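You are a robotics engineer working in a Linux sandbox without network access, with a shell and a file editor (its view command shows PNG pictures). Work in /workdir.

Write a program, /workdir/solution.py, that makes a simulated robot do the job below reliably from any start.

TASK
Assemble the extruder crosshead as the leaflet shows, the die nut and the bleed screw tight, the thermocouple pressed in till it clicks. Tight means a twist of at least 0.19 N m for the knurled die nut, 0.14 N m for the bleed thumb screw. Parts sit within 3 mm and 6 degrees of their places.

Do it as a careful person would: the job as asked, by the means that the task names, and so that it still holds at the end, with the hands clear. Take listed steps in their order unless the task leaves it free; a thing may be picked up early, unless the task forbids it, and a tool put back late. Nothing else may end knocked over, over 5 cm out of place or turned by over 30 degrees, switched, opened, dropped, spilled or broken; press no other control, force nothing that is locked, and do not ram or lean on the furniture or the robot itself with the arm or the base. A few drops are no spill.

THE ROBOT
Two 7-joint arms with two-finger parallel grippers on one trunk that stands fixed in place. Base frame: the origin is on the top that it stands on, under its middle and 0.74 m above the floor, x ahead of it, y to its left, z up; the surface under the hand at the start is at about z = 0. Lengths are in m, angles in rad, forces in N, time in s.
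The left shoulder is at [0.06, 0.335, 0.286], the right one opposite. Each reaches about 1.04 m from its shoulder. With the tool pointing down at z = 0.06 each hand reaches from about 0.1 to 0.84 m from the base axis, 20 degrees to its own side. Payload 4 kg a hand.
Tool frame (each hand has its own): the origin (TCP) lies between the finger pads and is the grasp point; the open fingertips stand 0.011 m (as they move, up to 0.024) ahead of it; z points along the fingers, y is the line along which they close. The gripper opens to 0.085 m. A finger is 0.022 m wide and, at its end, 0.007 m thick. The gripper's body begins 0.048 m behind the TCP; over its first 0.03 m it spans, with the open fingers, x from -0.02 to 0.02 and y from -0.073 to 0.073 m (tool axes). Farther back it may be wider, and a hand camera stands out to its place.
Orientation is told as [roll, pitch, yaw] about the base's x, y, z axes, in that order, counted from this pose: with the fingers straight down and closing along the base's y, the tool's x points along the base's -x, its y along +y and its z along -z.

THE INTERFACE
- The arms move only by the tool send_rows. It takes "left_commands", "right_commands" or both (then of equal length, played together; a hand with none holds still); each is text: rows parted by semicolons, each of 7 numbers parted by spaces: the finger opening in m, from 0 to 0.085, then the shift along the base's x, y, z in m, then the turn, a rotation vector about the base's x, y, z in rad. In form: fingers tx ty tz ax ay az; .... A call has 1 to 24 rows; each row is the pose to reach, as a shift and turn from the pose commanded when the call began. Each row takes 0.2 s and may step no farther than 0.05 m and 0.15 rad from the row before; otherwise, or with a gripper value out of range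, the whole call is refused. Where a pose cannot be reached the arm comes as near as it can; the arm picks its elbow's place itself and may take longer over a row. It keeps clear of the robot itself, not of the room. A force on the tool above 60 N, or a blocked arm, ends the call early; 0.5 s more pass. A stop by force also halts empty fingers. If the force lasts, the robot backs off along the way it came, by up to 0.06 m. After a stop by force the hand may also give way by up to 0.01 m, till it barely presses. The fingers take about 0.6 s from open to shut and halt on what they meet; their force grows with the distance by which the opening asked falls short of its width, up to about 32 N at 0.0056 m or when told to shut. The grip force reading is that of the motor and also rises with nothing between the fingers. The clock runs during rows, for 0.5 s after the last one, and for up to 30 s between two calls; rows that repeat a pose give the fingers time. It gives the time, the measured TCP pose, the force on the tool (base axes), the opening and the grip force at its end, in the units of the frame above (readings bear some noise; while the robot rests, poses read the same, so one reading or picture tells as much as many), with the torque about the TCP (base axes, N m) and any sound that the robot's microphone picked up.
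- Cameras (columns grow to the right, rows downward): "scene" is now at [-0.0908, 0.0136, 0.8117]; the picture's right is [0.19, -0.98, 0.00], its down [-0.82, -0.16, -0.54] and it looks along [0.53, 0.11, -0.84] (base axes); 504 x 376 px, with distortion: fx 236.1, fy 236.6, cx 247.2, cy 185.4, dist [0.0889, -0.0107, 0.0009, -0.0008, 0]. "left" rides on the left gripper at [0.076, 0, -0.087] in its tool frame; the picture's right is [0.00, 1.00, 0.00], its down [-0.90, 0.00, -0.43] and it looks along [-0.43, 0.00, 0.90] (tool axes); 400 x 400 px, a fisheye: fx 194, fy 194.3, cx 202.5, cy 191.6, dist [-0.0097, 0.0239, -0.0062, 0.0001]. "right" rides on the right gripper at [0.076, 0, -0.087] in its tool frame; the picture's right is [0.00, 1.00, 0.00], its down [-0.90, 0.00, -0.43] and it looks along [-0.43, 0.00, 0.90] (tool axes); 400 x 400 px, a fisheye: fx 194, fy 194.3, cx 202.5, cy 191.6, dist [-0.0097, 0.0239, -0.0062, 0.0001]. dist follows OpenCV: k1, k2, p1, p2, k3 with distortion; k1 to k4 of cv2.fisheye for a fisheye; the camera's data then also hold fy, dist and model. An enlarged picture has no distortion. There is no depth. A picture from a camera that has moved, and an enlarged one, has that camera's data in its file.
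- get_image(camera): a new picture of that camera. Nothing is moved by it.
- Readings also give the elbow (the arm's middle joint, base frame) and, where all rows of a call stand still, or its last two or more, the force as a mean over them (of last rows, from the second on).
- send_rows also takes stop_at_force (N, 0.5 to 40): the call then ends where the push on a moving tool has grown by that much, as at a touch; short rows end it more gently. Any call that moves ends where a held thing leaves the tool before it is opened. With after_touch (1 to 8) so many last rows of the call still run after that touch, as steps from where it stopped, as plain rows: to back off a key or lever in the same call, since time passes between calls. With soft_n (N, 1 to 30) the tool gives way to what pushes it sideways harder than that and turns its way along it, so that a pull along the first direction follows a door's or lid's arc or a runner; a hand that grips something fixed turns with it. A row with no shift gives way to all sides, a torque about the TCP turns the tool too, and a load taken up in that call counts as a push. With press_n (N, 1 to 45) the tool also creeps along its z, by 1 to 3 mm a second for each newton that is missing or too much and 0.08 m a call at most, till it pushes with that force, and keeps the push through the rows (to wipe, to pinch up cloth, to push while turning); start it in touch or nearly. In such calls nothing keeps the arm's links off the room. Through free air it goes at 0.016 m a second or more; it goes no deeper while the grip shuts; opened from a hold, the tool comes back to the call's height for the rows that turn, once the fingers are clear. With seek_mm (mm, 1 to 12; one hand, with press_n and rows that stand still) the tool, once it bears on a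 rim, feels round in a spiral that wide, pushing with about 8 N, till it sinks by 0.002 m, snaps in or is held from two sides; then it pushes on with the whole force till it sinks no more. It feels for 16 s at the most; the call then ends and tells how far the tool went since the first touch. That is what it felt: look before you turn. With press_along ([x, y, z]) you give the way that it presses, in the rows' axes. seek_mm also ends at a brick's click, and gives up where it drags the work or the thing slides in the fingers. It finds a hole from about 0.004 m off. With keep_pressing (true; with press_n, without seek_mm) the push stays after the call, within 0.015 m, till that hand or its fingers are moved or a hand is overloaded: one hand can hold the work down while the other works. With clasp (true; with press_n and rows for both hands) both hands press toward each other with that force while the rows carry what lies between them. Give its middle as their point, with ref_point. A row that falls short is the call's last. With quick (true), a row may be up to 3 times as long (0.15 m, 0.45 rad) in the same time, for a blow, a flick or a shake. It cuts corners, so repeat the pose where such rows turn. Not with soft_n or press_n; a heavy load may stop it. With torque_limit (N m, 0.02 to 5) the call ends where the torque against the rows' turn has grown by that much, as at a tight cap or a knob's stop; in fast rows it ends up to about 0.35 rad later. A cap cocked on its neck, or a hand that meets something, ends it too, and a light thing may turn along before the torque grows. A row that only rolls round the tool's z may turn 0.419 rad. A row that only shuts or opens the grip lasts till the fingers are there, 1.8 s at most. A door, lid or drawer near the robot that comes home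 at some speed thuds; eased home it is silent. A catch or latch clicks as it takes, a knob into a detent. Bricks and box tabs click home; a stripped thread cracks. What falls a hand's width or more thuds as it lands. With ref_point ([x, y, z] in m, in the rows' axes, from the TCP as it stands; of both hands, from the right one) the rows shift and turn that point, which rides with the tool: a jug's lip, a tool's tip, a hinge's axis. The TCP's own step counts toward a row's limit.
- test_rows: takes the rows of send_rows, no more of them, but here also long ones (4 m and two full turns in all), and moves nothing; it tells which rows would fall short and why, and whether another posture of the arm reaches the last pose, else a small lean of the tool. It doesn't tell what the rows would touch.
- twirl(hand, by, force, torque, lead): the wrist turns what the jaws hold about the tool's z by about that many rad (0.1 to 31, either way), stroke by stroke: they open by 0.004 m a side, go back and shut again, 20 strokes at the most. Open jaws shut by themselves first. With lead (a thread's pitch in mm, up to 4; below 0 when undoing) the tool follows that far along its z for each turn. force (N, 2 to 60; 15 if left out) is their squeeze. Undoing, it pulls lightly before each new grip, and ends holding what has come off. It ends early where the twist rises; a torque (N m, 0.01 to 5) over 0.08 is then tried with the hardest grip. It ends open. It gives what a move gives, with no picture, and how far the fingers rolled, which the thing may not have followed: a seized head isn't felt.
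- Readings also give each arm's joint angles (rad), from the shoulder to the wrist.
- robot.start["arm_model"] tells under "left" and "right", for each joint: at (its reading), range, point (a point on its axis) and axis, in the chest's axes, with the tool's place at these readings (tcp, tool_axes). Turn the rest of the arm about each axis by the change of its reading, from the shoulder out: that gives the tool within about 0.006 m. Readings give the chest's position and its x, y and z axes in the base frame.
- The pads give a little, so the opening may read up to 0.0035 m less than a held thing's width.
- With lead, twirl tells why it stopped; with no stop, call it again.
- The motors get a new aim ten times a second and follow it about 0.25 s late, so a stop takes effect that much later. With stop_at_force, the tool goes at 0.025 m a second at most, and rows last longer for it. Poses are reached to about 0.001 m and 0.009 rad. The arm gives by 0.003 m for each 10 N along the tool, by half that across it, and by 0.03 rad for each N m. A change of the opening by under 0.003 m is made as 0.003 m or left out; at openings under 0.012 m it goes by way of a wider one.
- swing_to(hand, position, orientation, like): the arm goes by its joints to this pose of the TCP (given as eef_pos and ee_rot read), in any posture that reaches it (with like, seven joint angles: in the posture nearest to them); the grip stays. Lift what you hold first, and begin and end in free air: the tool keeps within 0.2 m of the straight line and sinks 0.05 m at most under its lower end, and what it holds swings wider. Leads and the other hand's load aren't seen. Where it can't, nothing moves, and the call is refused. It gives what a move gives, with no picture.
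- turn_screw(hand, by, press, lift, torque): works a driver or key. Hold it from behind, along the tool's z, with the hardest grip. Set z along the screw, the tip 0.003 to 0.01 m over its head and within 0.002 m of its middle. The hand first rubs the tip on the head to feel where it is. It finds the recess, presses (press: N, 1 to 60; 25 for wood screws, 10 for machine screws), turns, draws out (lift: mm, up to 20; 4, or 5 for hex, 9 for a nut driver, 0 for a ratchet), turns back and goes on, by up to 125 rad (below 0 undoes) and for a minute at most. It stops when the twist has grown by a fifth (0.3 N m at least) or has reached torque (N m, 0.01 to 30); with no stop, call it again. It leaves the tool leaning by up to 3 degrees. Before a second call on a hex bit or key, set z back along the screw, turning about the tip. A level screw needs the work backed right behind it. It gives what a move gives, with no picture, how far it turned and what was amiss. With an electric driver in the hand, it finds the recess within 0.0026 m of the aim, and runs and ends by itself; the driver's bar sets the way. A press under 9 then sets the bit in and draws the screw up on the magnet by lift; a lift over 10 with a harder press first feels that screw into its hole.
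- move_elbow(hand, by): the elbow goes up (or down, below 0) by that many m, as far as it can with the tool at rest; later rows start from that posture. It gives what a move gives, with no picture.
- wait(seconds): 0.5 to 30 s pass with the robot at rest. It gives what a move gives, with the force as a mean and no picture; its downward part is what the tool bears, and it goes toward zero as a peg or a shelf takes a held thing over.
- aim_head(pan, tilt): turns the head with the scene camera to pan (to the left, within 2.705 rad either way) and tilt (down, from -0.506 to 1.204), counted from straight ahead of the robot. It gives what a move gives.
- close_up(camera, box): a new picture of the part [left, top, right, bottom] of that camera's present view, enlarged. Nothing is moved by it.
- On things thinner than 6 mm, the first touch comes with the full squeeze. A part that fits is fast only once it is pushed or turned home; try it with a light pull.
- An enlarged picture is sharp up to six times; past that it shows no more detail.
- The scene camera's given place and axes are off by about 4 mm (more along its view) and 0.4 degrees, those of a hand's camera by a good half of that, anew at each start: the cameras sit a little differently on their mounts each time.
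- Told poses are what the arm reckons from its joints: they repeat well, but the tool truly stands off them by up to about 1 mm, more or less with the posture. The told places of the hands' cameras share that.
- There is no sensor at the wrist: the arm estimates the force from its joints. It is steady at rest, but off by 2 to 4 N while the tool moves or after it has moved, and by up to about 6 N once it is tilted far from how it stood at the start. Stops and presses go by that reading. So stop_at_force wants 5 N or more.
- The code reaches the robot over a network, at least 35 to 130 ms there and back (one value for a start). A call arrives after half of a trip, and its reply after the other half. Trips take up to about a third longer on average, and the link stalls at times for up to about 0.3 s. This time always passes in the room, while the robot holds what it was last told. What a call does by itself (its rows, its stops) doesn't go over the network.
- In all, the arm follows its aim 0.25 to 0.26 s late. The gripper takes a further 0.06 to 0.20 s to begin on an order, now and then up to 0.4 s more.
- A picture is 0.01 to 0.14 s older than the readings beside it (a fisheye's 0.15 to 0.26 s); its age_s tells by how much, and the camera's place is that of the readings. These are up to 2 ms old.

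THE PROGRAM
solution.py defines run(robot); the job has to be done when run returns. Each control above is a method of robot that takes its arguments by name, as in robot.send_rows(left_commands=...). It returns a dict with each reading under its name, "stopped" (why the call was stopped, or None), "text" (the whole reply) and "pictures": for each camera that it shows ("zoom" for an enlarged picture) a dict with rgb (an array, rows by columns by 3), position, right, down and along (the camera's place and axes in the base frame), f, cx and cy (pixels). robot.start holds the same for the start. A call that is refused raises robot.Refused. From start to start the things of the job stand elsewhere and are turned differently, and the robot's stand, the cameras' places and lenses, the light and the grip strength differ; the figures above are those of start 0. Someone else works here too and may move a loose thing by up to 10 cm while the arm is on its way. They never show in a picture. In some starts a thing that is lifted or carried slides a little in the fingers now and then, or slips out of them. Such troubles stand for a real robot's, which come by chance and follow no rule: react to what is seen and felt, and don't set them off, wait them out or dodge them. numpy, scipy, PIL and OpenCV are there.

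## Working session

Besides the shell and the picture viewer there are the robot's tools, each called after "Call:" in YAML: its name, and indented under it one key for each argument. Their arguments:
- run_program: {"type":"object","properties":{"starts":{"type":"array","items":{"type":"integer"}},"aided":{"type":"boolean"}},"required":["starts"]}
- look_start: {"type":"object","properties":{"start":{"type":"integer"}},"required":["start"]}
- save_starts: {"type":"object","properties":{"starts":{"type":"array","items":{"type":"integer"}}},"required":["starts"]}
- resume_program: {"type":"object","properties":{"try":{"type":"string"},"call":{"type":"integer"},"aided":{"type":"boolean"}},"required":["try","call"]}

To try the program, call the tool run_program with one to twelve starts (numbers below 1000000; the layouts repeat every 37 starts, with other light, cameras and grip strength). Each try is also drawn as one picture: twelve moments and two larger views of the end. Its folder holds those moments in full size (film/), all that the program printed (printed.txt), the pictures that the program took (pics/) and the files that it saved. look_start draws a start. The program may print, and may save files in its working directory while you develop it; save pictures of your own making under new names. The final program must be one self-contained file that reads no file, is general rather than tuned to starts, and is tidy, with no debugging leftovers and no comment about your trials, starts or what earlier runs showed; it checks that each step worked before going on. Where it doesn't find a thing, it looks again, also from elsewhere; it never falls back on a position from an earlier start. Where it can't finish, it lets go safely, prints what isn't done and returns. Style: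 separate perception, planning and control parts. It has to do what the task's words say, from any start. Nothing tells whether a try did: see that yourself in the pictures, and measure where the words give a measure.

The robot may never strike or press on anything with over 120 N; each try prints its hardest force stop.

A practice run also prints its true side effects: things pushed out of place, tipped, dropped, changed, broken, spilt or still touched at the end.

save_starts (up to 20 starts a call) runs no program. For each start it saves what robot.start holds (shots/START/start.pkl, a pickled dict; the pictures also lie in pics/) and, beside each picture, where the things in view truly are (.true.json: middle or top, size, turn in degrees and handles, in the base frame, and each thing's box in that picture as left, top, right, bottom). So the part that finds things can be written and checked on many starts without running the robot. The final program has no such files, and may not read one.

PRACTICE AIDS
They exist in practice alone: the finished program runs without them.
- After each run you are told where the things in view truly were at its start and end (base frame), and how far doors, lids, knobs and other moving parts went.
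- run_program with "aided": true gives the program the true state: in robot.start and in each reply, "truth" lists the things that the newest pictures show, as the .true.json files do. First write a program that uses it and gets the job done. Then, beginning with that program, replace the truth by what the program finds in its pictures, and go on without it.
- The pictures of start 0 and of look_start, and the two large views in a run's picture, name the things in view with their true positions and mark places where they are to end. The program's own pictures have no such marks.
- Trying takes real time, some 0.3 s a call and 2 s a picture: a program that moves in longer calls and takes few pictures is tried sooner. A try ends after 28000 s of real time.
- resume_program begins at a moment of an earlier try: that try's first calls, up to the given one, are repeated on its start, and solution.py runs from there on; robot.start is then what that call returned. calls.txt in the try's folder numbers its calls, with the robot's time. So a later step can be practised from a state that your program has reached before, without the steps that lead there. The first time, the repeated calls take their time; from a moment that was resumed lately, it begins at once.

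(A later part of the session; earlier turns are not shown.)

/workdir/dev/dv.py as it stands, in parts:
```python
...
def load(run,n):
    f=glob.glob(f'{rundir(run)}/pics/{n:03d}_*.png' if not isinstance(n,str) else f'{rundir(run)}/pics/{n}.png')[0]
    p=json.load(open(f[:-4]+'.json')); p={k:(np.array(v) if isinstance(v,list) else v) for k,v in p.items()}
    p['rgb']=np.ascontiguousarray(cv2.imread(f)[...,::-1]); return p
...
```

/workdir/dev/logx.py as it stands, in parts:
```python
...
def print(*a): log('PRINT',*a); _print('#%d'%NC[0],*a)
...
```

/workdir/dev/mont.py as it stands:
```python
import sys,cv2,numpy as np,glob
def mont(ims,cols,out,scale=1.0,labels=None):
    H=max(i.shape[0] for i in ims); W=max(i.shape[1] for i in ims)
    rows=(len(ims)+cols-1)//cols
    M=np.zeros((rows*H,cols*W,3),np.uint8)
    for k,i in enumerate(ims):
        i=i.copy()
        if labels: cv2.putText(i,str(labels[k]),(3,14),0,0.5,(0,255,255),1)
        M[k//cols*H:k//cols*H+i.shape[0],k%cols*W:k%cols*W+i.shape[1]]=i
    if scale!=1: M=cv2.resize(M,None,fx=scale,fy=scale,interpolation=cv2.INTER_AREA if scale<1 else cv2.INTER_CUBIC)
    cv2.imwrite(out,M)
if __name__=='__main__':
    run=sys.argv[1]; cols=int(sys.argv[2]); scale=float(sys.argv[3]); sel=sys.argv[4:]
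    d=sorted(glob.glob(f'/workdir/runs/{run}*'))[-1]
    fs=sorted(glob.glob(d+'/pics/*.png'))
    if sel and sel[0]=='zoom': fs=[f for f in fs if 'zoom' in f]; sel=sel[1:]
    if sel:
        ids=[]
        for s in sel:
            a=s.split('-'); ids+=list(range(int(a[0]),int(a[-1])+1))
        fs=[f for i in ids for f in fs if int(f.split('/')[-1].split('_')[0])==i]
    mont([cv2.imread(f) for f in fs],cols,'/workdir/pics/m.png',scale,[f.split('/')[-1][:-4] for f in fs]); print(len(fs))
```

Call:
run_program:
  starts: [230,231,232,233,237,238,242,244,245,246,248,252]

```text
start 230: the program ran to its end; ended at 1197 s after 525 calls; force stops 0; side effects: none; picture: runs/021_start230/film.png
truly, at the start (base frame, m): cartridge heater middle [0.057, 0.121, 0.033], turned -40.0 degrees; cartridge heater middle [0.141, -0.118, 0.033], turned -18.0 degrees; cartridge heater middle [0.148, -0.004, 0.033], turned 128.0 degrees; cartridge heater middle [0.369, -0.161, 0.033], turned 49.0 degrees; screen slide middle [0.043, 0.183, 0.032], turned 17.0 degrees; flow cartridge middle [0.357, -0.476, 0.034], turned -68.0 degrees; guide tip middle [0.078, 0.009, 0.02], turned 23.0 degrees; die cup middle [0.258, -0.446, 0.017], turned 4.0 degrees; extrusion die middle [0.328, -0.341, 0.009], turned 164.0 degrees; thrust ring middle [0.154, -0.373, 0.005], turned -55.0 degrees; knurled die nut middle [0.196, -0.594, 0.032], turned 142.0 degrees; yellow thermocouple middle [0.327, 0.041, 0.008], turned -101.0 degrees; bleed thumb screw middle [0.311, 0.279, 0.016], turned -1.0 degrees; leaflet middle [0.554, -0.19, 0.133], turned -98.0 degrees
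truly, at the end (base frame, m): cartridge heater middle [0.285, -0.195, 0.059], turned -70.0 degrees; cartridge heater middle [0.215, -0.125, 0.059], turned -18.0 degrees; cartridge heater middle [0.215, -0.196, 0.059], turned 128.0 degrees; cartridge heater middle [0.285, -0.125, 0.059], turned 49.0 degrees; screen slide middle [0.25, -0.056, 0.054], turned -90.0 degrees; flow cartridge middle [0.25, -0.16, 0.06], turned 7.0 degrees; guide tip middle [0.25, -0.16, 0.095], turned -30.0 degrees; die cup middle [0.251, -0.16, 0.099], turned 18.0 degrees; extrusion die middle [0.251, -0.16, 0.119], turned -150.0 degrees; thrust ring middle [0.251, -0.161, 0.121], turned -86.0 degrees; knurled die nut middle [0.25, -0.16, 0.101], turned -128.0 degrees; yellow thermocouple middle [0.25, -0.092, 0.07], turned 105.0 degrees; bleed thumb screw middle [0.25, -0.242, 0.059], turned -12.0 degrees
Fitting the screen slide: the part has slipped out of the fingers.
Fitting the guide tip: the part has slipped out of the fingers.
Fitting the guide tip: the part has slipped out of the fingers.
Fitting the extrusion die: the extrusion die lies otherwise than it seemed from afar.

start 231: the program ran to its end; ended at 1128 s after 496 calls; force stops 0; side effects: none; picture: runs/021_start231/film.png
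truly, at the start (base frame, m): cartridge heater middle [0.373, -0.025, 0.033], turned 146.0 degrees; cartridge heater middle [0.392, 0.026, 0.033], turned 113.0 degrees; cartridge heater middle [0.356, -0.095, 0.033], turned -36.0 degrees; cartridge heater middle [0.184, 0.214, 0.033], turned 42.0 degrees; screen slide middle [0.113, -0.119, 0.032], turned 131.0 degrees; flow cartridge middle [0.164, -0.564, 0.034], turned -24.0 degrees; guide tip middle [0.336, 0.035, 0.02], turned 114.0 degrees; die cup middle [0.301, -0.345, 0.017], turned -63.0 degrees; extrusion die middle [0.115, -0.185, 0.009], turned 35.0 degrees; thrust ring middle [0.312, -0.453, 0.005], turned 71.0 degrees; knurled die nut middle [0.362, -0.205, 0.032], turned 73.0 degrees; yellow thermocouple middle [0.047, -0.127, 0.008], turned 108.0 degrees; bleed thumb screw middle [0.191, 0.287, 0.016], turned -88.0 degrees; leaflet middle [0.551, -0.085, 0.133], turned -92.0 degrees
truly, at the end (base frame, m): cartridge heater middle [0.285, -0.125, 0.059], turned 131.0 degrees; cartridge heater middle [0.215, -0.195, 0.059], turned 83.0 degrees; cartridge heater middle [0.215, -0.125, 0.059], turned -67.0 degrees; cartridge heater middle [0.285, -0.195, 0.059], turned -3.0 degrees; screen slide middle [0.25, -0.056, 0.054], turned 90.0 degrees; guide tip middle [0.25, -0.161, 0.095], turned 99.0 degrees; die cup middle [0.25, -0.16, 0.099], turned -16.0 degrees; extrusion die middle [0.251, -0.16, 0.119], turned 47.0 degrees; thrust ring middle [0.251, -0.16, 0.121], turned 133.0 degrees; knurled die nut middle [0.25, -0.16, 0.101], turned 60.0 degrees; yellow thermocouple middle [0.25, -0.092, 0.07], turned -32.0 degrees; bleed thumb screw middle [0.25, -0.242, 0.059], turned -73.0 degrees
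Fitting the thermocouple: the fingers shut to 0.0 mm on the thermocouple.

start 232: the program ran to its end; ended at 1122 s after 500 calls; force stops 0; side effects: none; picture: runs/021_start232/film.png
truly, at the start (base frame, m): cartridge heater middle [0.432, 0.326, 0.033], turned -95.0 degrees; cartridge heater middle [0.433, 0.182, 0.033], turned 139.0 degrees; cartridge heater middle [0.327, -0.133, 0.033], turned -94.0 degrees; cartridge heater middle [0.097, 0.158, 0.033], turned -145.0 degrees; screen slide middle [0.359, 0.048, 0.032], turned 143.0 degrees; flow cartridge middle [0.201, -0.253, 0.034], turned -145.0 degrees; guide tip middle [0.364, 0.163, 0.02], turned 85.0 degrees; die cup middle [0.262, -0.257, 0.017], turned 112.0 degrees; extrusion die middle [0.366, -0.006, 0.009], turned 52.0 degrees; thrust ring middle [0.114, -0.233, 0.005], turned -101.0 degrees; knurled die nut middle [0.122, -0.107, 0.032], turned 33.0 degrees; yellow thermocouple middle [0.13, 0.015, 0.008], turned -46.0 degrees; bleed thumb screw middle [0.117, 0.242, 0.016], turned -152.0 degrees; leaflet middle [0.525, -0.063, 0.133], turned -88.0 degrees
truly, at the end (base frame, m): cartridge heater middle [0.285, -0.095, 0.059], turned -140.0 degrees; cartridge heater middle [0.215, -0.095, 0.059], turned 94.0 degrees; cartridge heater middle [0.215, -0.025, 0.059], turned -110.0 degrees; cartridge heater middle [0.285, -0.025, 0.059], turned -162.0 degrees; screen slide middle [0.25, 0.044, 0.054], turned 90.0 degrees; flow cartridge middle [0.25, -0.06, 0.06], turned -134.0 degrees; guide tip middle [0.25, -0.06, 0.095], turned 40.0 degrees; die cup middle [0.25, -0.061, 0.099], turned 130.0 degrees; extrusion die middle [0.25, -0.06, 0.119], turned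 39.0 degrees; thrust ring middle [0.25, -0.06, 0.121], turned -72.0 degrees; knurled die nut middle [0.25, -0.06, 0.101], turned 48.0 degrees; yellow thermocouple middle [0.25, 0.008, 0.07], turned 0.0 degrees; bleed thumb screw middle [0.25, -0.142, 0.059], turned -63.0 degrees
Fitting the bleed screw: the fingers shut to 0.0 mm on the bleed screw.
Fitting the flow cartridge: the part has slipped out of the fingers.
Fitting the die cup: the part has slipped out of the fingers.

start 233: the program ran to its end; ended at 1480 s after 616 calls; force stops 0; side effects: none; picture: runs/021_start233/film.png
truly, at the start (base frame, m): cartridge heater middle [0.11, 0.21, 0.033], turned 114.0 degrees; cartridge heater middle [0.168, -0.089, 0.033], turned 163.0 degrees; cartridge heater middle [0.377, 0.107, 0.033], turned 0.0 degrees; cartridge heater middle [0.037, 0.094, 0.033], turned 174.0 degrees; screen slide middle [0.306, 0.191, 0.032], turned -171.0 degrees; flow cartridge middle [0.257, -0.398, 0.034], turned -101.0 degrees; guide tip middle [0.335, 0.032, 0.02], turned -94.0 degrees; die cup middle [0.358, -0.17, 0.017], turned 127.0 degrees; extrusion die middle [0.123, -0.083, 0.009], turned 167.0 degrees; thrust ring middle [0.135, -0.255, 0.005], turned -140.0 degrees; knurled die nut middle [0.358, -0.029, 0.032], turned 91.0 degrees; yellow thermocouple middle [0.127, 0.026, 0.008], turned 31.0 degrees; bleed thumb screw middle [0.31, 0.261, 0.016], turned -138.0 degrees; leaflet middle [0.562, -0.048, 0.133], turned -96.0 degrees
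truly, at the end (base frame, m): cartridge heater middle [0.285, -0.095, 0.059], turned 100.0 degrees; cartridge heater middle [0.215, -0.025, 0.059], turned 178.0 degrees; cartridge heater middle [0.285, -0.025, 0.059], turned -30.0 degrees; cartridge heater middle [0.215, -0.095, 0.059], turned 160.0 degrees; screen slide middle [0.25, 0.044, 0.054], turned -90.0 degrees; flow cartridge middle [0.25, -0.06, 0.06], turned -43.0 degrees; guide tip middle [0.25, -0.06, 0.095], turned -109.0 degrees; die cup middle [0.25, -0.06, 0.099], turned 105.0 degrees; extrusion die middle [0.25, -0.059, 0.119], turned 29.0 degrees; thrust ring middle [0.25, -0.059, 0.121], turned -124.0 degrees; knurled die nut middle [0.25, -0.06, 0.101], turned 79.0 degrees; yellow thermocouple middle [0.25, 0.008, 0.07], turned -52.0 degrees; bleed thumb screw middle [0.25, -0.142, 0.059], turned -164.0 degrees
Fitting the extrusion die: the left arm was stopped on its way: stopped (left hand): the held thing left the tool; the commanded pose is now the measured one.
Fitting the extrusion die: the extrusion die lies otherwise than it seemed from afar.
Fitting the extrusion die: the extrusion die lies otherwise than it seemed from afar.
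Fitting the extrusion die: the extrusion die lies otherwise than it seemed from afar.
Fitting the extrusion die: the extrusion die lies otherwise than it seemed from afar.

start 237: the program ran to its end; ended at 16 s after 11 calls; force stops 0; side effects: none; picture: runs/021_start237/film.png
truly, at the start (base frame, m): cartridge heater middle [0.327, 0.366, 0.033], turned -136.0 degrees; cartridge heater middle [0.34, 0.422, 0.033], turned -131.0 degrees; cartridge heater middle [0.149, 0.554, 0.033], turned -143.0 degrees; cartridge heater middle [0.201, 0.679, 0.033], turned 131.0 degrees; screen slide middle [0.061, 0.407, 0.032], turned 50.0 degrees; flow cartridge middle [0.38, 0.153, 0.034], turned -75.0 degrees; guide tip middle [0.346, 0.468, 0.02], turned -60.0 degrees; die cup middle [0.247, 0.041, 0.017], turned 30.0 degrees; extrusion die middle [0.07, -0.099, 0.009], turned 19.0 degrees; thrust ring middle [0.121, -0.216, 0.005], turned -117.0 degrees; knurled die nut middle [0.13, 0.117, 0.032], turned -81.0 degrees; yellow thermocouple middle [-0.004, 0.506, 0.008], turned 2.0 degrees; bleed thumb screw middle [0.372, 0.534, 0.016], turned 13.0 degrees; leaflet middle [0.537, 0.263, 0.133], turned -90.0 degrees
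truly, at the end (base frame, m): cartridge heater middle [0.327, 0.366, 0.033], turned -136.0 degrees; cartridge heater middle [0.34, 0.422, 0.033], turned -131.0 degrees; cartridge heater middle [0.149, 0.554, 0.033], turned -143.0 degrees; cartridge heater middle [0.201, 0.679, 0.033], turned 131.0 degrees; screen slide middle [0.061, 0.407, 0.032], turned 50.0 degrees; flow cartridge middle [0.38, 0.153, 0.034], turned -75.0 degrees; guide tip middle [0.346, 0.468, 0.02], turned -60.0 degrees; die cup middle [0.247, 0.041, 0.017], turned 30.0 degrees; extrusion die middle [0.07, -0.099, 0.009], turned 19.0 degrees; thrust ring middle [0.121, -0.216, 0.005], turned -117.0 degrees; knurled die nut middle [0.13, 0.117, 0.032], turned -81.0 degrees; yellow thermocouple middle [-0.004, 0.506, 0.008], turned 2.0 degrees; bleed thumb screw middle [0.372, 0.534, 0.016], turned 13.0 degrees
Looking over the bench: the crosshead does not look as expected.
Looking over the bench: the crosshead does not look as expected.
Looking over the bench: the crosshead does not look as expected.
Stopped: the bench could not be measured. Not done: cartridge heater, cartridge heater, cartridge heater, cartridge heater, screen slide, thermocouple, bleed screw, flow cartridge, guide tip, die cup, extrusion die, thrust ring, die nut.

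start 238: the program ran to its end; ended at 1071 s after 466 calls; force stops 0; side effects: none; picture: runs/021_start238/film.png
truly, at the start (base frame, m): cartridge heater middle [0.095, -0.074, 0.033], turned 64.0 degrees; cartridge heater middle [0.368, -0.123, 0.033], turned -44.0 degrees; cartridge heater middle [0.102, 0.077, 0.033], turned 1.0 degrees; cartridge heater middle [0.336, -0.202, 0.033], turned -148.0 degrees; screen slide middle [0.385, 0.005, 0.032], turned -32.0 degrees; flow cartridge middle [0.251, -0.367, 0.034], turned 131.0 degrees; guide tip middle [0.456, 0.033, 0.02], turned -99.0 degrees; die cup middle [0.142, -0.152, 0.017], turned 63.0 degrees; extrusion die middle [0.408, -0.347, 0.009], turned 64.0 degrees; thrust ring middle [0.233, -0.478, 0.005], turned 177.0 degrees; knurled die nut middle [0.114, -0.482, 0.032], turned 122.0 degrees; yellow thermocouple middle [0.318, 0.111, 0.008], turned -96.0 degrees; bleed thumb screw middle [0.279, 0.264, 0.016], turned -21.0 degrees; leaflet middle [0.545, -0.254, 0.133], turned -87.0 degrees
truly, at the end (base frame, m): cartridge heater middle [0.215, -0.196, 0.059], turned 79.0 degrees; cartridge heater middle [0.285, -0.125, 0.059], turned -45.0 degrees; cartridge heater middle [0.284, -0.195, 0.059], turned 16.0 degrees; cartridge heater middle [0.215, -0.126, 0.059], turned -163.0 degrees; screen slide middle [0.25, -0.056, 0.054], turned -90.0 degrees; flow cartridge middle [0.25, -0.16, 0.06], turned 135.0 degrees; guide tip middle [0.25, -0.16, 0.095], turned -130.0 degrees; extrusion die middle [0.251, -0.16, 0.119], turned 139.0 degrees; thrust ring middle [0.251, -0.16, 0.121], turned -122.0 degrees; knurled die nut middle [0.25, -0.16, 0.101], turned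 170.0 degrees; yellow thermocouple middle [0.25, -0.092, 0.07], turned -17.0 degrees; bleed thumb screw middle [0.25, -0.242, 0.059], turned -32.0 degrees

start 242: the program ran to its end; ended at 1160 s after 507 calls; force stops 0; side effects: none; picture: runs/021_start242/film.png
truly, at the start (base frame, m): cartridge heater middle [0.364, -0.09, 0.033], turned 5.0 degrees; cartridge heater middle [0.237, -0.012, 0.033], turned -139.0 degrees; cartridge heater middle [0.044, 0.065, 0.033], turned 0.0 degrees; cartridge heater middle [0.4, -0.118, 0.033], turned -116.0 degrees; screen slide middle [0.407, 0.286, 0.032], turned -3.0 degrees; flow cartridge middle [0.234, -0.324, 0.034], turned 164.0 degrees; guide tip middle [0.309, 0.167, 0.02], turned 106.0 degrees; die cup middle [0.384, -0.2, 0.017], turned -160.0 degrees; extrusion die middle [0.256, -0.569, 0.009], turned -148.0 degrees; thrust ring middle [0.288, -0.419, 0.005], turned 117.0 degrees; knurled die nut middle [0.149, -0.421, 0.032], turned 143.0 degrees; yellow thermocouple middle [0.107, 0.022, 0.008], turned -164.0 degrees; bleed thumb screw middle [0.243, 0.257, 0.016], turned -75.0 degrees; leaflet middle [0.552, -0.052, 0.133], turned -89.0 degrees
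truly, at the end (base frame, m): cartridge heater middle [0.215, -0.126, 0.059], turned -10.0 degrees; cartridge heater middle [0.285, -0.125, 0.059], turned 177.0 degrees; cartridge heater middle [0.285, -0.195, 0.059], turned -74.0 degrees; cartridge heater middle [0.214, -0.195, 0.059], turned -131.0 degrees; screen slide middle [0.25, -0.056, 0.054], turned -90.0 degrees; flow cartridge middle [0.25, -0.16, 0.06], turned 164.0 degrees; guide tip middle [0.25, -0.16, 0.095], turned 151.0 degrees; die cup middle [0.25, -0.16, 0.099], turned -175.0 degrees; extrusion die middle [0.25, -0.16, 0.119], turned -57.0 degrees; thrust ring middle [0.25, -0.16, 0.121], turned -166.0 degrees; knurled die nut middle [0.25, -0.16, 0.101], turned 177.0 degrees; yellow thermocouple middle [0.25, -0.092, 0.07], turned -32.0 degrees; bleed thumb screw middle [0.25, -0.242, 0.059], turned 107.0 degrees
Fitting the die nut: the die nut is not where it was thought to be.

start 244: the program ran to its end; ended at 1027 s after 445 calls; force stops 0; side effects: none; picture: runs/021_start244/film.png
truly, at the start (base frame, m): cartridge heater middle [0.079, 0.221, 0.033], turned 145.0 degrees; cartridge heater middle [0.384, 0.328, 0.033], turned 7.0 degrees; cartridge heater middle [0.39, 0.289, 0.033], turned -132.0 degrees; cartridge heater middle [0.112, 0.084, 0.033], turned 106.0 degrees; screen slide middle [0.246, 0.521, 0.032], turned 30.0 degrees; flow cartridge middle [0.223, -0.293, 0.034], turned -46.0 degrees; guide tip middle [0.319, -0.038, 0.02], turned 11.0 degrees; die cup middle [0.072, -0.226, 0.017], turned -57.0 degrees; extrusion die middle [0.297, -0.374, 0.009], turned 61.0 degrees; thrust ring middle [0.237, -0.203, 0.005], turned -18.0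 degrees; knurled die nut middle [0.334, -0.149, 0.032], turned 75.0 degrees; yellow thermocouple middle [0.393, 0.24, 0.008], turned -177.0 degrees; bleed thumb screw middle [0.343, 0.128, 0.016], turned -109.0 degrees; leaflet middle [0.544, -0.037, 0.133], turned -83.0 degrees
truly, at the end (base frame, m): cartridge heater middle [0.285, 0.074, 0.059], turned 101.0 degrees; cartridge heater middle [0.285, 0.005, 0.059], turned -9.0 degrees; cartridge heater middle [0.215, 0.005, 0.059], turned 169.0 degrees; cartridge heater middle [0.215, 0.075, 0.059], turned 91.0 degrees; screen slide middle [0.25, 0.144, 0.054], turned -90.0 degrees; flow cartridge middle [0.25, 0.04, 0.06], turned -31.0 degrees; guide tip middle [0.25, 0.04, 0.095], turned 11.0 degrees; die cup middle [0.25, 0.04, 0.099], turned -58.0 degrees; extrusion die middle [0.25, 0.04, 0.119], turned 136.0 degrees; thrust ring middle [0.25, 0.04, 0.121], turned -3.0 degrees; knurled die nut middle [0.25, 0.04, 0.101], turned 77.0 degrees; yellow thermocouple middle [0.25, 0.108, 0.07], turned -35.0 degrees; bleed thumb screw middle [0.25, -0.042, 0.059], turned -74.0 degrees

start 245: the program ran to its end; ended at 1280 s after 570 calls; force stops 0; side effects: none; picture: runs/021_start245/film.png
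truly, at the start (base frame, m): cartridge heater middle [0.195, 0.346, 0.033], turned 105.0 degrees; cartridge heater middle [0.364, 0.135, 0.033], turned 165.0 degrees; cartridge heater middle [0.184, 0.132, 0.033], turned -15.0 degrees; cartridge heater middle [0.407, -0.009, 0.033], turned 118.0 degrees; screen slide middle [0.343, 0.229, 0.032], turned -67.0 degrees; flow cartridge middle [0.288, -0.316, 0.034], turned 170.0 degrees; guide tip middle [0.194, 0.033, 0.02], turned -27.0 degrees; die cup middle [0.367, -0.335, 0.017], turned -71.0 degrees; extrusion die middle [0.387, -0.259, 0.009], turned 163.0 degrees; thrust ring middle [0.151, -0.349, 0.005], turned 154.0 degrees; knurled die nut middle [0.367, -0.195, 0.032], turned 7.0 degrees; yellow thermocouple middle [0.32, 0.384, 0.008], turned -30.0 degrees; bleed thumb screw middle [0.145, 0.148, 0.016], turned 99.0 degrees; leaflet middle [0.556, -0.052, 0.133], turned -95.0 degrees
truly, at the end (base frame, m): cartridge heater middle [0.214, -0.145, 0.059], turned 165.0 degrees; cartridge heater middle [0.285, -0.075, 0.059], turned 150.0 degrees; cartridge heater middle [0.285, -0.145, 0.059], turned -90.0 degrees; cartridge heater middle [0.215, -0.075, 0.059], turned 87.0 degrees; screen slide middle [0.25, -0.006, 0.054], turned -90.0 degrees; flow cartridge middle [0.25, -0.11, 0.06], turned 169.0 degrees; guide tip middle [0.25, -0.111, 0.095], turned -42.0 degrees; die cup middle [0.25, -0.111, 0.099], turned -58.0 degrees; extrusion die middle [0.25, -0.111, 0.119], turned 161.0 degrees; thrust ring middle [0.251, -0.111, 0.121], turned 139.0 degrees; knurled die nut middle [0.25, -0.11, 0.101], turned 7.0 degrees; yellow thermocouple middle [0.25, -0.042, 0.07], turned 150.0 degrees;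 bleed thumb screw middle [0.25, -0.192, 0.059], turned 176.0 degrees
Fitting the thermocouple: the left arm was stopped on its way: stopped (left hand): the held thing left the tool; the commanded pose is now the measured one.
Fitting the bleed screw: the part has slipped out of the fingers.
Fitting the bleed screw: the bleed screw lies otherwise than it seemed.
Fitting the extrusion die: the extrusion die lies otherwise than it seemed.

start 246: the program ran to its end; ended at 1019 s after 448 calls; force stops 0; side effects: none; picture: runs/021_start246/film.png
truly, at the start (base frame, m): cartridge heater middle [0.168, 0.302, 0.033], turned 18.0 degrees; cartridge heater middle [0.184, 0.251, 0.033], turned -13.0 degrees; cartridge heater middle [0.321, 0.208, 0.033], turned 37.0 degrees; cartridge heater middle [0.133, -0.078, 0.033], turned 74.0 degrees; screen slide middle [0.125, 0.226, 0.032], turned 91.0 degrees; flow cartridge middle [0.342, -0.272, 0.034], turned -86.0 degrees; guide tip middle [0.21, 0.141, 0.02], turned 54.0 degrees; die cup middle [0.234, -0.303, 0.017], turned -106.0 degrees; extrusion die middle [0.235, -0.362, 0.009], turned -28.0 degrees; thrust ring middle [0.012, -0.18, 0.005], turned -100.0 degrees; knurled die nut middle [0.365, 0.123, 0.032], turned -17.0 degrees; yellow thermocouple middle [0.377, 0.214, 0.008], turned -98.0 degrees; bleed thumb screw middle [0.137, -0.025, 0.016], turned 124.0 degrees; leaflet middle [0.552, 0.043, 0.133], turned -82.0 degrees
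truly, at the end (base frame, m): cartridge heater middle [0.285, -0.045, 0.059], turned 17.0 degrees; cartridge heater middle [0.215, -0.045, 0.059], turned -28.0 degrees; cartridge heater middle [0.285, 0.025, 0.059], turned 37.0 degrees; cartridge heater middle [0.215, 0.025, 0.059], turned 89.0 degrees; screen slide middle [0.25, 0.094, 0.054], turned 90.0 degrees; flow cartridge middle [0.25, -0.01, 0.06], turned -89.0 degrees; guide tip middle [0.25, -0.01, 0.095], turned 40.0 degrees; extrusion die middle [0.25, -0.01, 0.119], turned -43.0 degrees; thrust ring middle [0.25, -0.01, 0.121], turned -73.0 degrees; knurled die nut middle [0.25, -0.01, 0.101], turned -45.0 degrees; yellow thermocouple middle [0.25, 0.058, 0.07], turned -24.0 degrees; bleed thumb screw middle [0.25, -0.092, 0.059], turned 126.0 degrees
Fitting the cartridge heater: the cartridge heater lies otherwise than it seemed from afar.

start 248: the program ran to its end; ended at 1130 s after 492 calls; force stops 0; side effects: none; picture: runs/021_start248/film.png
truly, at the start (base frame, m): cartridge heater middle [0.33, 0.315, 0.033], turned -116.0 degrees; cartridge heater middle [0.216, 0.117, 0.033], turned 160.0 degrees; cartridge heater middle [0.043, 0.112, 0.033], turned -101.0 degrees; cartridge heater middle [0.307, 0.15, 0.033], turned 147.0 degrees; screen slide middle [0.169, 0.008, 0.032], turned 120.0 degrees; flow cartridge middle [0.327, -0.018, 0.034], turned 59.0 degrees; guide tip middle [0.399, -0.011, 0.02], turned -86.0 degrees; die cup middle [0.269, -0.299, 0.017], turned 168.0 degrees; extrusion die middle [0.405, -0.263, 0.009], turned -53.0 degrees; thrust ring middle [0.258, -0.445, 0.005], turned -161.0 degrees; knurled die nut middle [0.431, -0.333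, 0.032], turned -102.0 degrees; yellow thermocouple middle [0.172, 0.106, 0.008], turned 97.0 degrees; bleed thumb screw middle [0.29, 0.393, 0.016], turned -180.0 degrees; leaflet middle [0.564, -0.058, 0.133], turned -96.0 degrees
truly, at the end (base frame, m): cartridge heater middle [0.215, -0.095, 0.059], turned -131.0 degrees; cartridge heater middle [0.215, -0.025, 0.059], turned 160.0 degrees; cartridge heater middle [0.284, -0.025, 0.059], turned -101.0 degrees; cartridge heater middle [0.285, -0.095, 0.059], turned 132.0 degrees; screen slide middle [0.25, 0.044, 0.054], turned 90.0 degrees; flow cartridge middle [0.25, -0.06, 0.06], turned 45.0 degrees; guide tip middle [0.25, -0.06, 0.095], turned -101.0 degrees; die cup middle [0.25, -0.061, 0.099], turned -177.0 degrees; extrusion die middle [0.25, -0.06, 0.119], turned -6.0 degrees; thrust ring middle [0.25, -0.061, 0.121], turned -71.0 degrees; knurled die nut middle [0.25, -0.06, 0.101], turned -38.0 degrees; yellow thermocouple middle [0.25, 0.008, 0.07], turned -130.0 degrees; bleed thumb screw middle [0.25, -0.142, 0.059], turned 61.0 degrees
Fitting the cartridge heater: the cartridge heater is no longer where it was.
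Fitting the cartridge heater: the cartridge heater is no longer where it was.
Fitting the die nut: the die nut lies otherwise than it seemed.

start 252: the program ran to its end; ended at 1276 s after 564 calls; force stops 0; side effects: none; picture: runs/021_start252/film.png
truly, at the start (base frame, m): cartridge heater middle [0.336, 0.385, 0.033], turned -32.0 degrees; cartridge heater middle [0.436, 0.406, 0.033], turned -46.0 degrees; cartridge heater middle [0.291, 0.431, 0.033], turned 122.0 degrees; cartridge heater middle [0.362, 0.148, 0.033], turned 116.0 degrees; screen slide middle [0.345, 0.232, 0.032], turned -107.0 degrees; flow cartridge middle [0.086, -0.075, 0.034], turned -56.0 degrees; guide tip middle [0.11, 0.148, 0.02], turned 92.0 degrees; die cup middle [0.357, -0.38, 0.017], turned -45.0 degrees; extrusion die middle [0.274, -0.389, 0.009], turned 173.0 degrees; thrust ring middle [0.165, -0.24, 0.005], turned 127.0 degrees; knurled die nut middle [0.296, -0.15, 0.032], turned 91.0 degrees; yellow thermocouple middle [0.045, 0.147, 0.008], turned -44.0 degrees; bleed thumb screw middle [0.39, 0.064, 0.016], turned 147.0 degrees; leaflet middle [0.553, 0.073, 0.133], turned -99.0 degrees
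truly, at the end (base frame, m): cartridge heater middle [0.285, 0.075, 0.059], turned -122.0 degrees; cartridge heater middle [0.285, 0.005, 0.059], turned -121.0 degrees; cartridge heater middle [0.215, 0.005, 0.059], turned 48.0 degrees; cartridge heater middle [0.215, 0.075, 0.059], turned 116.0 degrees; screen slide middle [0.25, 0.144, 0.054], turned -89.0 degrees; guide tip middle [0.25, 0.04, 0.095], turned 77.0 degrees; extrusion die middle [0.251, 0.04, 0.119], turned -157.0 degrees; thrust ring middle [0.251, 0.04, 0.121], turned 143.0 degrees; knurled die nut middle [0.25, 0.04, 0.101], turned 109.0 degrees; yellow thermocouple middle [0.25, 0.108, 0.07], turned -59.0 degrees; bleed thumb screw middle [0.25, -0.042, 0.059], turned 120.0 degrees
Fitting the screen slide: the part has slipped out of the fingers.
Fitting the screen slide: the part has slipped out of the fingers.
Fitting the extrusion die: the extrusion die lies otherwise than it seemed.
```

```bash
cd /workdir; cat runs/021_start237/calls.txt | cut -c1-220; ls runs/021_start237/pics; python3 - <<'EOF'
import cv2,glob,numpy as np
fs=sorted(glob.glob('/workdir/runs/021_start237/pics/*scene*.png'))[:4]; print(fs)
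ims=[cv2.resize(cv2.imread(f),None,fx=1.3,fy=1.3) for f in fs]; ims+=[0*ims[0]]*(-len(ims)%2)
cv2.imwrite('/workdir/pics/m.png',np.vstack([np.hstack(ims[i:i+2]) for i in range(0,len(ims),2)]))
EOF
```

```text
1 3.2 s swing_to
2 7.2 s swing_to
3 8.5 s aim_head
4 9.6 s wait
5 9.7 s get_image
6 11.4 s aim_head
7 12.5 s wait
8 12.6 s get_image
9 14.4 s aim_head
10 15.5 s wait
11 15.6 s get_image
000_left.json
000_left.png
000_right.json
000_right.png
000_scene.json
000_scene.png
006_scene.json
006_scene.png
009_scene.json
009_scene.png
012_scene.json
012_scene.png
['/workdir/runs/021_start237/pics/000_scene.png', '/workdir/runs/021_start237/pics/006_scene.png', '/workdir/runs/021_start237/pics/009_scene.png', '/workdir/runs/021_start237/pics/012_scene.png']
```

View /workdir/pics/m.png

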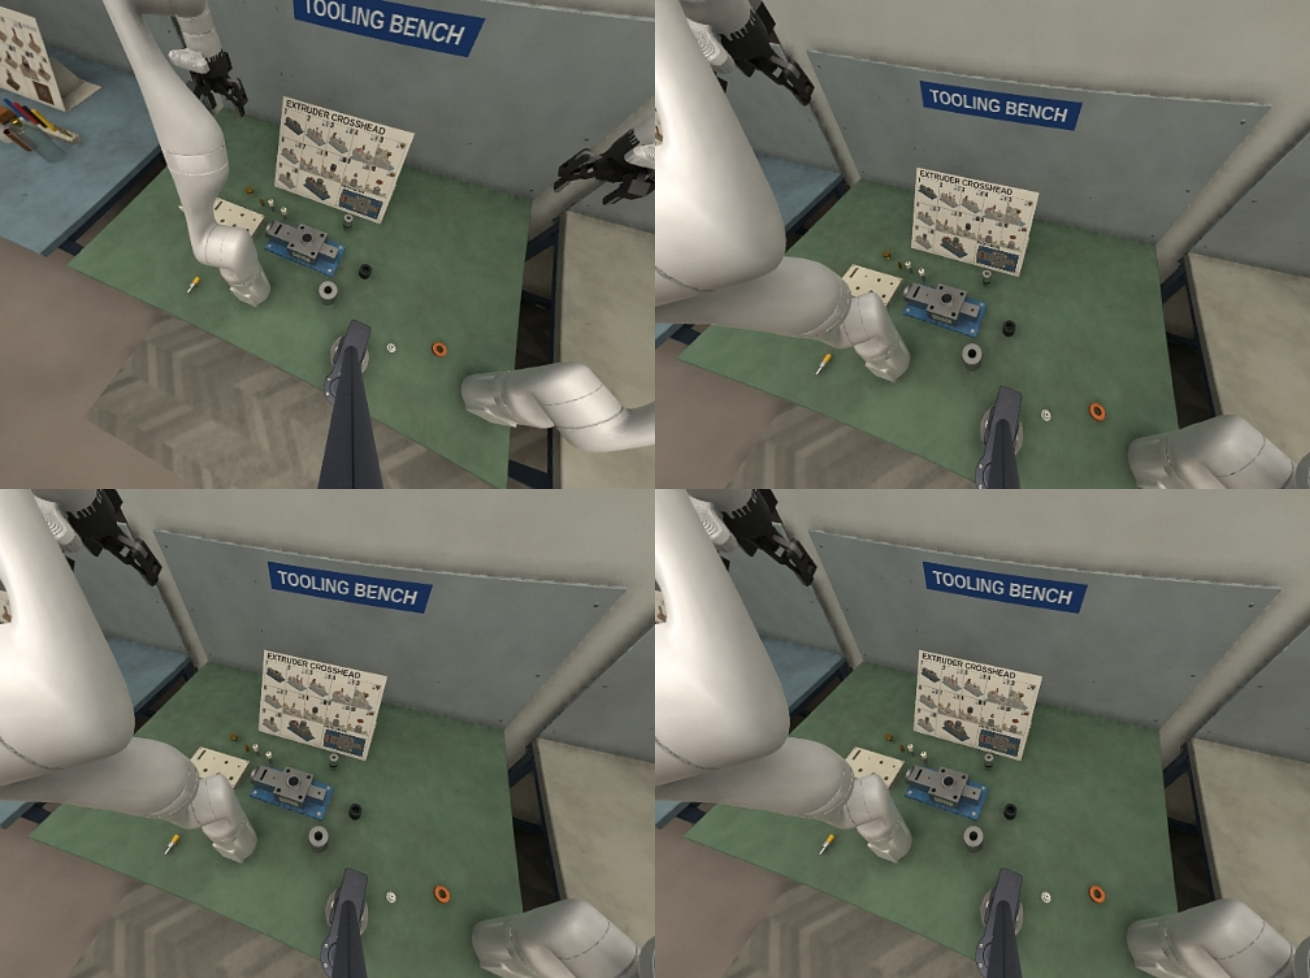

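Call:
save_starts:
  starts: [237,274,311,348,385,422,459,496,533,570,300,301,302,303,304,305,306,307,308,309]

```text
shots/237: start.pkl, pics/000_scene.true.json, pics/000_right.true.json, pics/000_left.true.json
shots/274: start.pkl, pics/000_scene.true.json, pics/000_right.true.json, pics/000_left.true.json
shots/311: start.pkl, pics/000_scene.true.json, pics/000_right.true.json, pics/000_left.true.json
shots/348: start.pkl, pics/000_scene.true.json, pics/000_right.true.json, pics/000_left.true.json
shots/385: start.pkl, pics/000_scene.true.json, pics/000_right.true.json, pics/000_left.true.json
shots/422: start.pkl, pics/000_scene.true.json, pics/000_right.true.json, pics/000_left.true.json
shots/459: start.pkl, pics/000_scene.true.json, pics/000_right.true.json, pics/000_left.true.json
shots/496: start.pkl, pics/000_scene.true.json, pics/000_right.true.json, pics/000_left.true.json
shots/533: start.pkl, pics/000_scene.true.json, pics/000_right.true.json, pics/000_left.true.json
shots/570: start.pkl, pics/000_scene.true.json, pics/000_right.true.json, pics/000_left.true.json
shots/300: start.pkl, pics/000_scene.true.json, pics/000_right.true.json, pics/000_left.true.json
shots/301: start.pkl, pics/000_scene.true.json, pics/000_right.true.json, pics/000_left.true.json
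shots/302: start.pkl, pics/000_scene.true.json, pics/000_right.true.json, pics/000_left.true.json
shots/303: start.pkl, pics/000_scene.true.json, pics/000_right.true.json, pics/000_left.true.json
shots/304: start.pkl, pics/000_scene.true.json, pics/000_right.true.json, pics/000_left.true.json
shots/305: start.pkl, pics/000_scene.true.json, pics/000_right.true.json, pics/000_left.true.json
shots/306: start.pkl, pics/000_scene.true.json, pics/000_right.true.json, pics/000_left.true.json
shots/307: start.pkl, pics/000_scene.true.json, pics/000_right.true.json, pics/000_left.true.json
shots/308: start.pkl, pics/000_scene.true.json, pics/000_right.true.json, pics/000_left.true.json
shots/309: start.pkl, pics/000_scene.true.json, pics/000_right.true.json, pics/000_left.true.json
```

```bash
cd /workdir/dev; cat pl.py | head -50; cat dv.py | head -40; python3 -c "
import pickle; b=pickle.load(open('bench0.pkl','rb')); print(type(b), list(b.items())[:1] if isinstance(b,dict) else b[:1])"; ls ../shots | wc -l
```

```text
from dv import *
def setup(n,X=None):
    S,T=shot(n); arms={h:Arm(S['arm_model'][h],np.array(S['chest position'])) for h in HANDS}
    if X is None:
        g=glob.glob(f'/workdir/runs/*_start{n}/bench.pkl'); X=pickle.load(open(g[0],'rb'))[0] if g else pickle.load(open('/workdir/dev/bench0.pkl','rb'))[n][0]
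    sc=Scene(Body(CROSSHEAD,X)); sc.seen[:]=True; sc.leaflet=trueleaf(T); sc.loose=[truepart(t) for t in T if t['name']!='leaflet']
    pl=Planner(arms,sc); J={h:np.array(S[h+'_joint angles']) for h in HANDS}; J={h:pl.parked(h,J) for h in HANDS}
    return sc,pl,J
def upto(sc,k):
    for seat in SEATS[:k]:
        f=sc.found(seat.kind)
        if f: sc.loose.remove(f[0])
        sc.fitted[seat]=seat.part(sc.crosshead)
def gs(g): return 'p%.0f w%.0f tip(%.0f,%.0f) c%.2f'%(np.degrees(np.arctan2(-g.pose[0,2]-g.pose[1,2],-g.pose[2,2])),g.width*1000,*((g.pose[:3,3]+tip_reach(g.width)*g.pose[:3,2])[[0,2]]*1000),g.cost)
import sys,os,re,glob,json,pickle,time; sys.path.insert(0,'/workdir/dev')
for _f in sorted(glob.glob(os.environ.get('SRC','/workdir/src')+'/p*.py')): exec(compile(open(_f).read(),_f,'exec'))
from mont import mont
np.set_printoptions(precision=4,suppress=True,linewidth=170)
def rundir(run): 
    g=glob.glob(f'/workdir/runs/{run}')+sorted(glob.glob(f'/workdir/runs/{run}*')); return g[0]
def load(run,n):
    f=glob.glob(f'{rundir(run)}/pics/{n:03d}_*.png' if not isinstance(n,str) else f'{rundir(run)}/pics/{n}.png')[0]
    p=json.load(open(f[:-4]+'.json')); p={k:(np.array(v) if isinstance(v,list) else v) for k,v in p.items()}
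    p['rgb']=np.ascontiguousarray(cv2.imread(f)[...,::-1]); return p
def zooms(run): return sorted(int(f.split('/')[-1].split('_')[0]) for f in glob.glob(f'{rundir(run)}/pics/*zoom.png'))
def shot(s):
    S=pickle.load(open(f'/workdir/shots/{s}/start.pkl','rb')); T={}
    for c in ['scene','left','right']:
        for t in json.load(open(f'/workdir/shots/{s}/pics/000_{c}.true.json'))['things']: T[(t['name'],tuple(t['centre']))]=t
    return S,list(T.values())
def overlay(view,bodies,screens=(),scale=1,gamma=0.7,crop=None):
    im=(255*(view.rgb[...,::-1]/255.)**gamma).astype(np.uint8); im=cv2.resize(im,None,fx=scale,fy=scale,interpolation=cv2.INTER_CUBIC); allp=[]
    for b in bodies:
        o=Outline(view,b,screens,0); off,w=o.matches()
        for p,f,k in zip(o.pixels,off,w):
            q=(p+0.5)*scale-0.5; allp.append(q); cv2.circle(im,(int(q[0]*16),int(q[1]*16)),12,(0,255,0) if abs(f)<1.3 and k>0.2 else (0,0,255),-1,cv2.LINE_AA,4)
    if crop and allp:
        a=np.array(allp); lo=np.maximum(a.min(0)-15,0).astype(int); hi=(a.max(0)+15).astype(int); im=im[lo[1]:hi[1],lo[0]:hi[0]]; k=crop/max(im.shape[:2]); im=cv2.resize(im,None,fx=k,fy=k,interpolation=cv2.INTER_AREA)
    return im
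def rectify(v,o,u,w,ur,vr,s=8,grid=5,gamma=0.7):
    U,V=np.meshgrid(np.arange(ur[0]*s,ur[1]*s)/s,np.arange(vr[1]*s,vr[0]*s,-1)/s)
    X=np.array(o)+(U[...,None]*np.array(u)+V[...,None]*np.array(w))/1000
    im=cv2.remap(np.ascontiguousarray(v.rgb[...,::-1]),v.project(X).astype(np.float32),None,cv2.INTER_CUBIC)
    im=(255*(im/255.)**gamma).astype(np.uint8); ov=im.copy()
    if grid:
      for a in range(-(-ur[0]//grid)*grid,ur[1],grid):
        x=int((a-ur[0])*s); cv2.line(ov,(x,0),(x,9999),(255,255,0),1)
        if a%(2*grid)==0: [cv2.putText(i,str(a),(x-6,im.shape[0]-4),0,0.4,(0,0,255),1) for i in (im,ov)]
      for a in range(-(-vr[0]//grid)*grid,vr[1],grid):
        y=int((vr[1]-a)*s); cv2.line(ov,(0,y),(9999,y),(255,255,0),1)
        if a%(2*grid)==0: [cv2.putText(i,str(a),(2,y+4),0,0.4,(0,0,255),1) for i in (im,ov)]
    return cv2.addWeighted(im,0.75,ov,0.25,0)
def dimfit(make,par,free,items,reaches,pose_spread,cams=0):
    """dev: fit model dimensions. items: list of (view, camkey, posekey); pose_spread: {posekey:(pose,spread6)}"""
<class 'dict'> [(0, (array([[-1.00000000e+00, -1.22464680e-16,  0.00000000e+00,
         5.40910766e-01],
       [ 1.22464680e-16, -1.00000000e+00,  0.00000000e+00,
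         5.02275498e-02],
       [ 0.00000000e+00,  0.00000000e+00,  1.00000000e+00,
        -2.77555756e-17],
       [ 0.00000000e+00,  0.00000000e+00,  0.00000000e+00,
         1.00000000e+00]]), array([[-9.99576950e-01, -2.90847187e-02,  0.00000000e+00,
         8.30507152e-01],
       [ 2.90847187e-02, -9.99576950e-01,  0.00000000e+00,
         5.73525766e-02],
       [ 0.00000000e+00,  0.00000000e+00,  1.00000000e+00,
        -2.77555756e-17],
       [ 0.00000000e+00,  0.00000000e+00,  0.00000000e+00,
         1.00000000e+00]])))]
57
```

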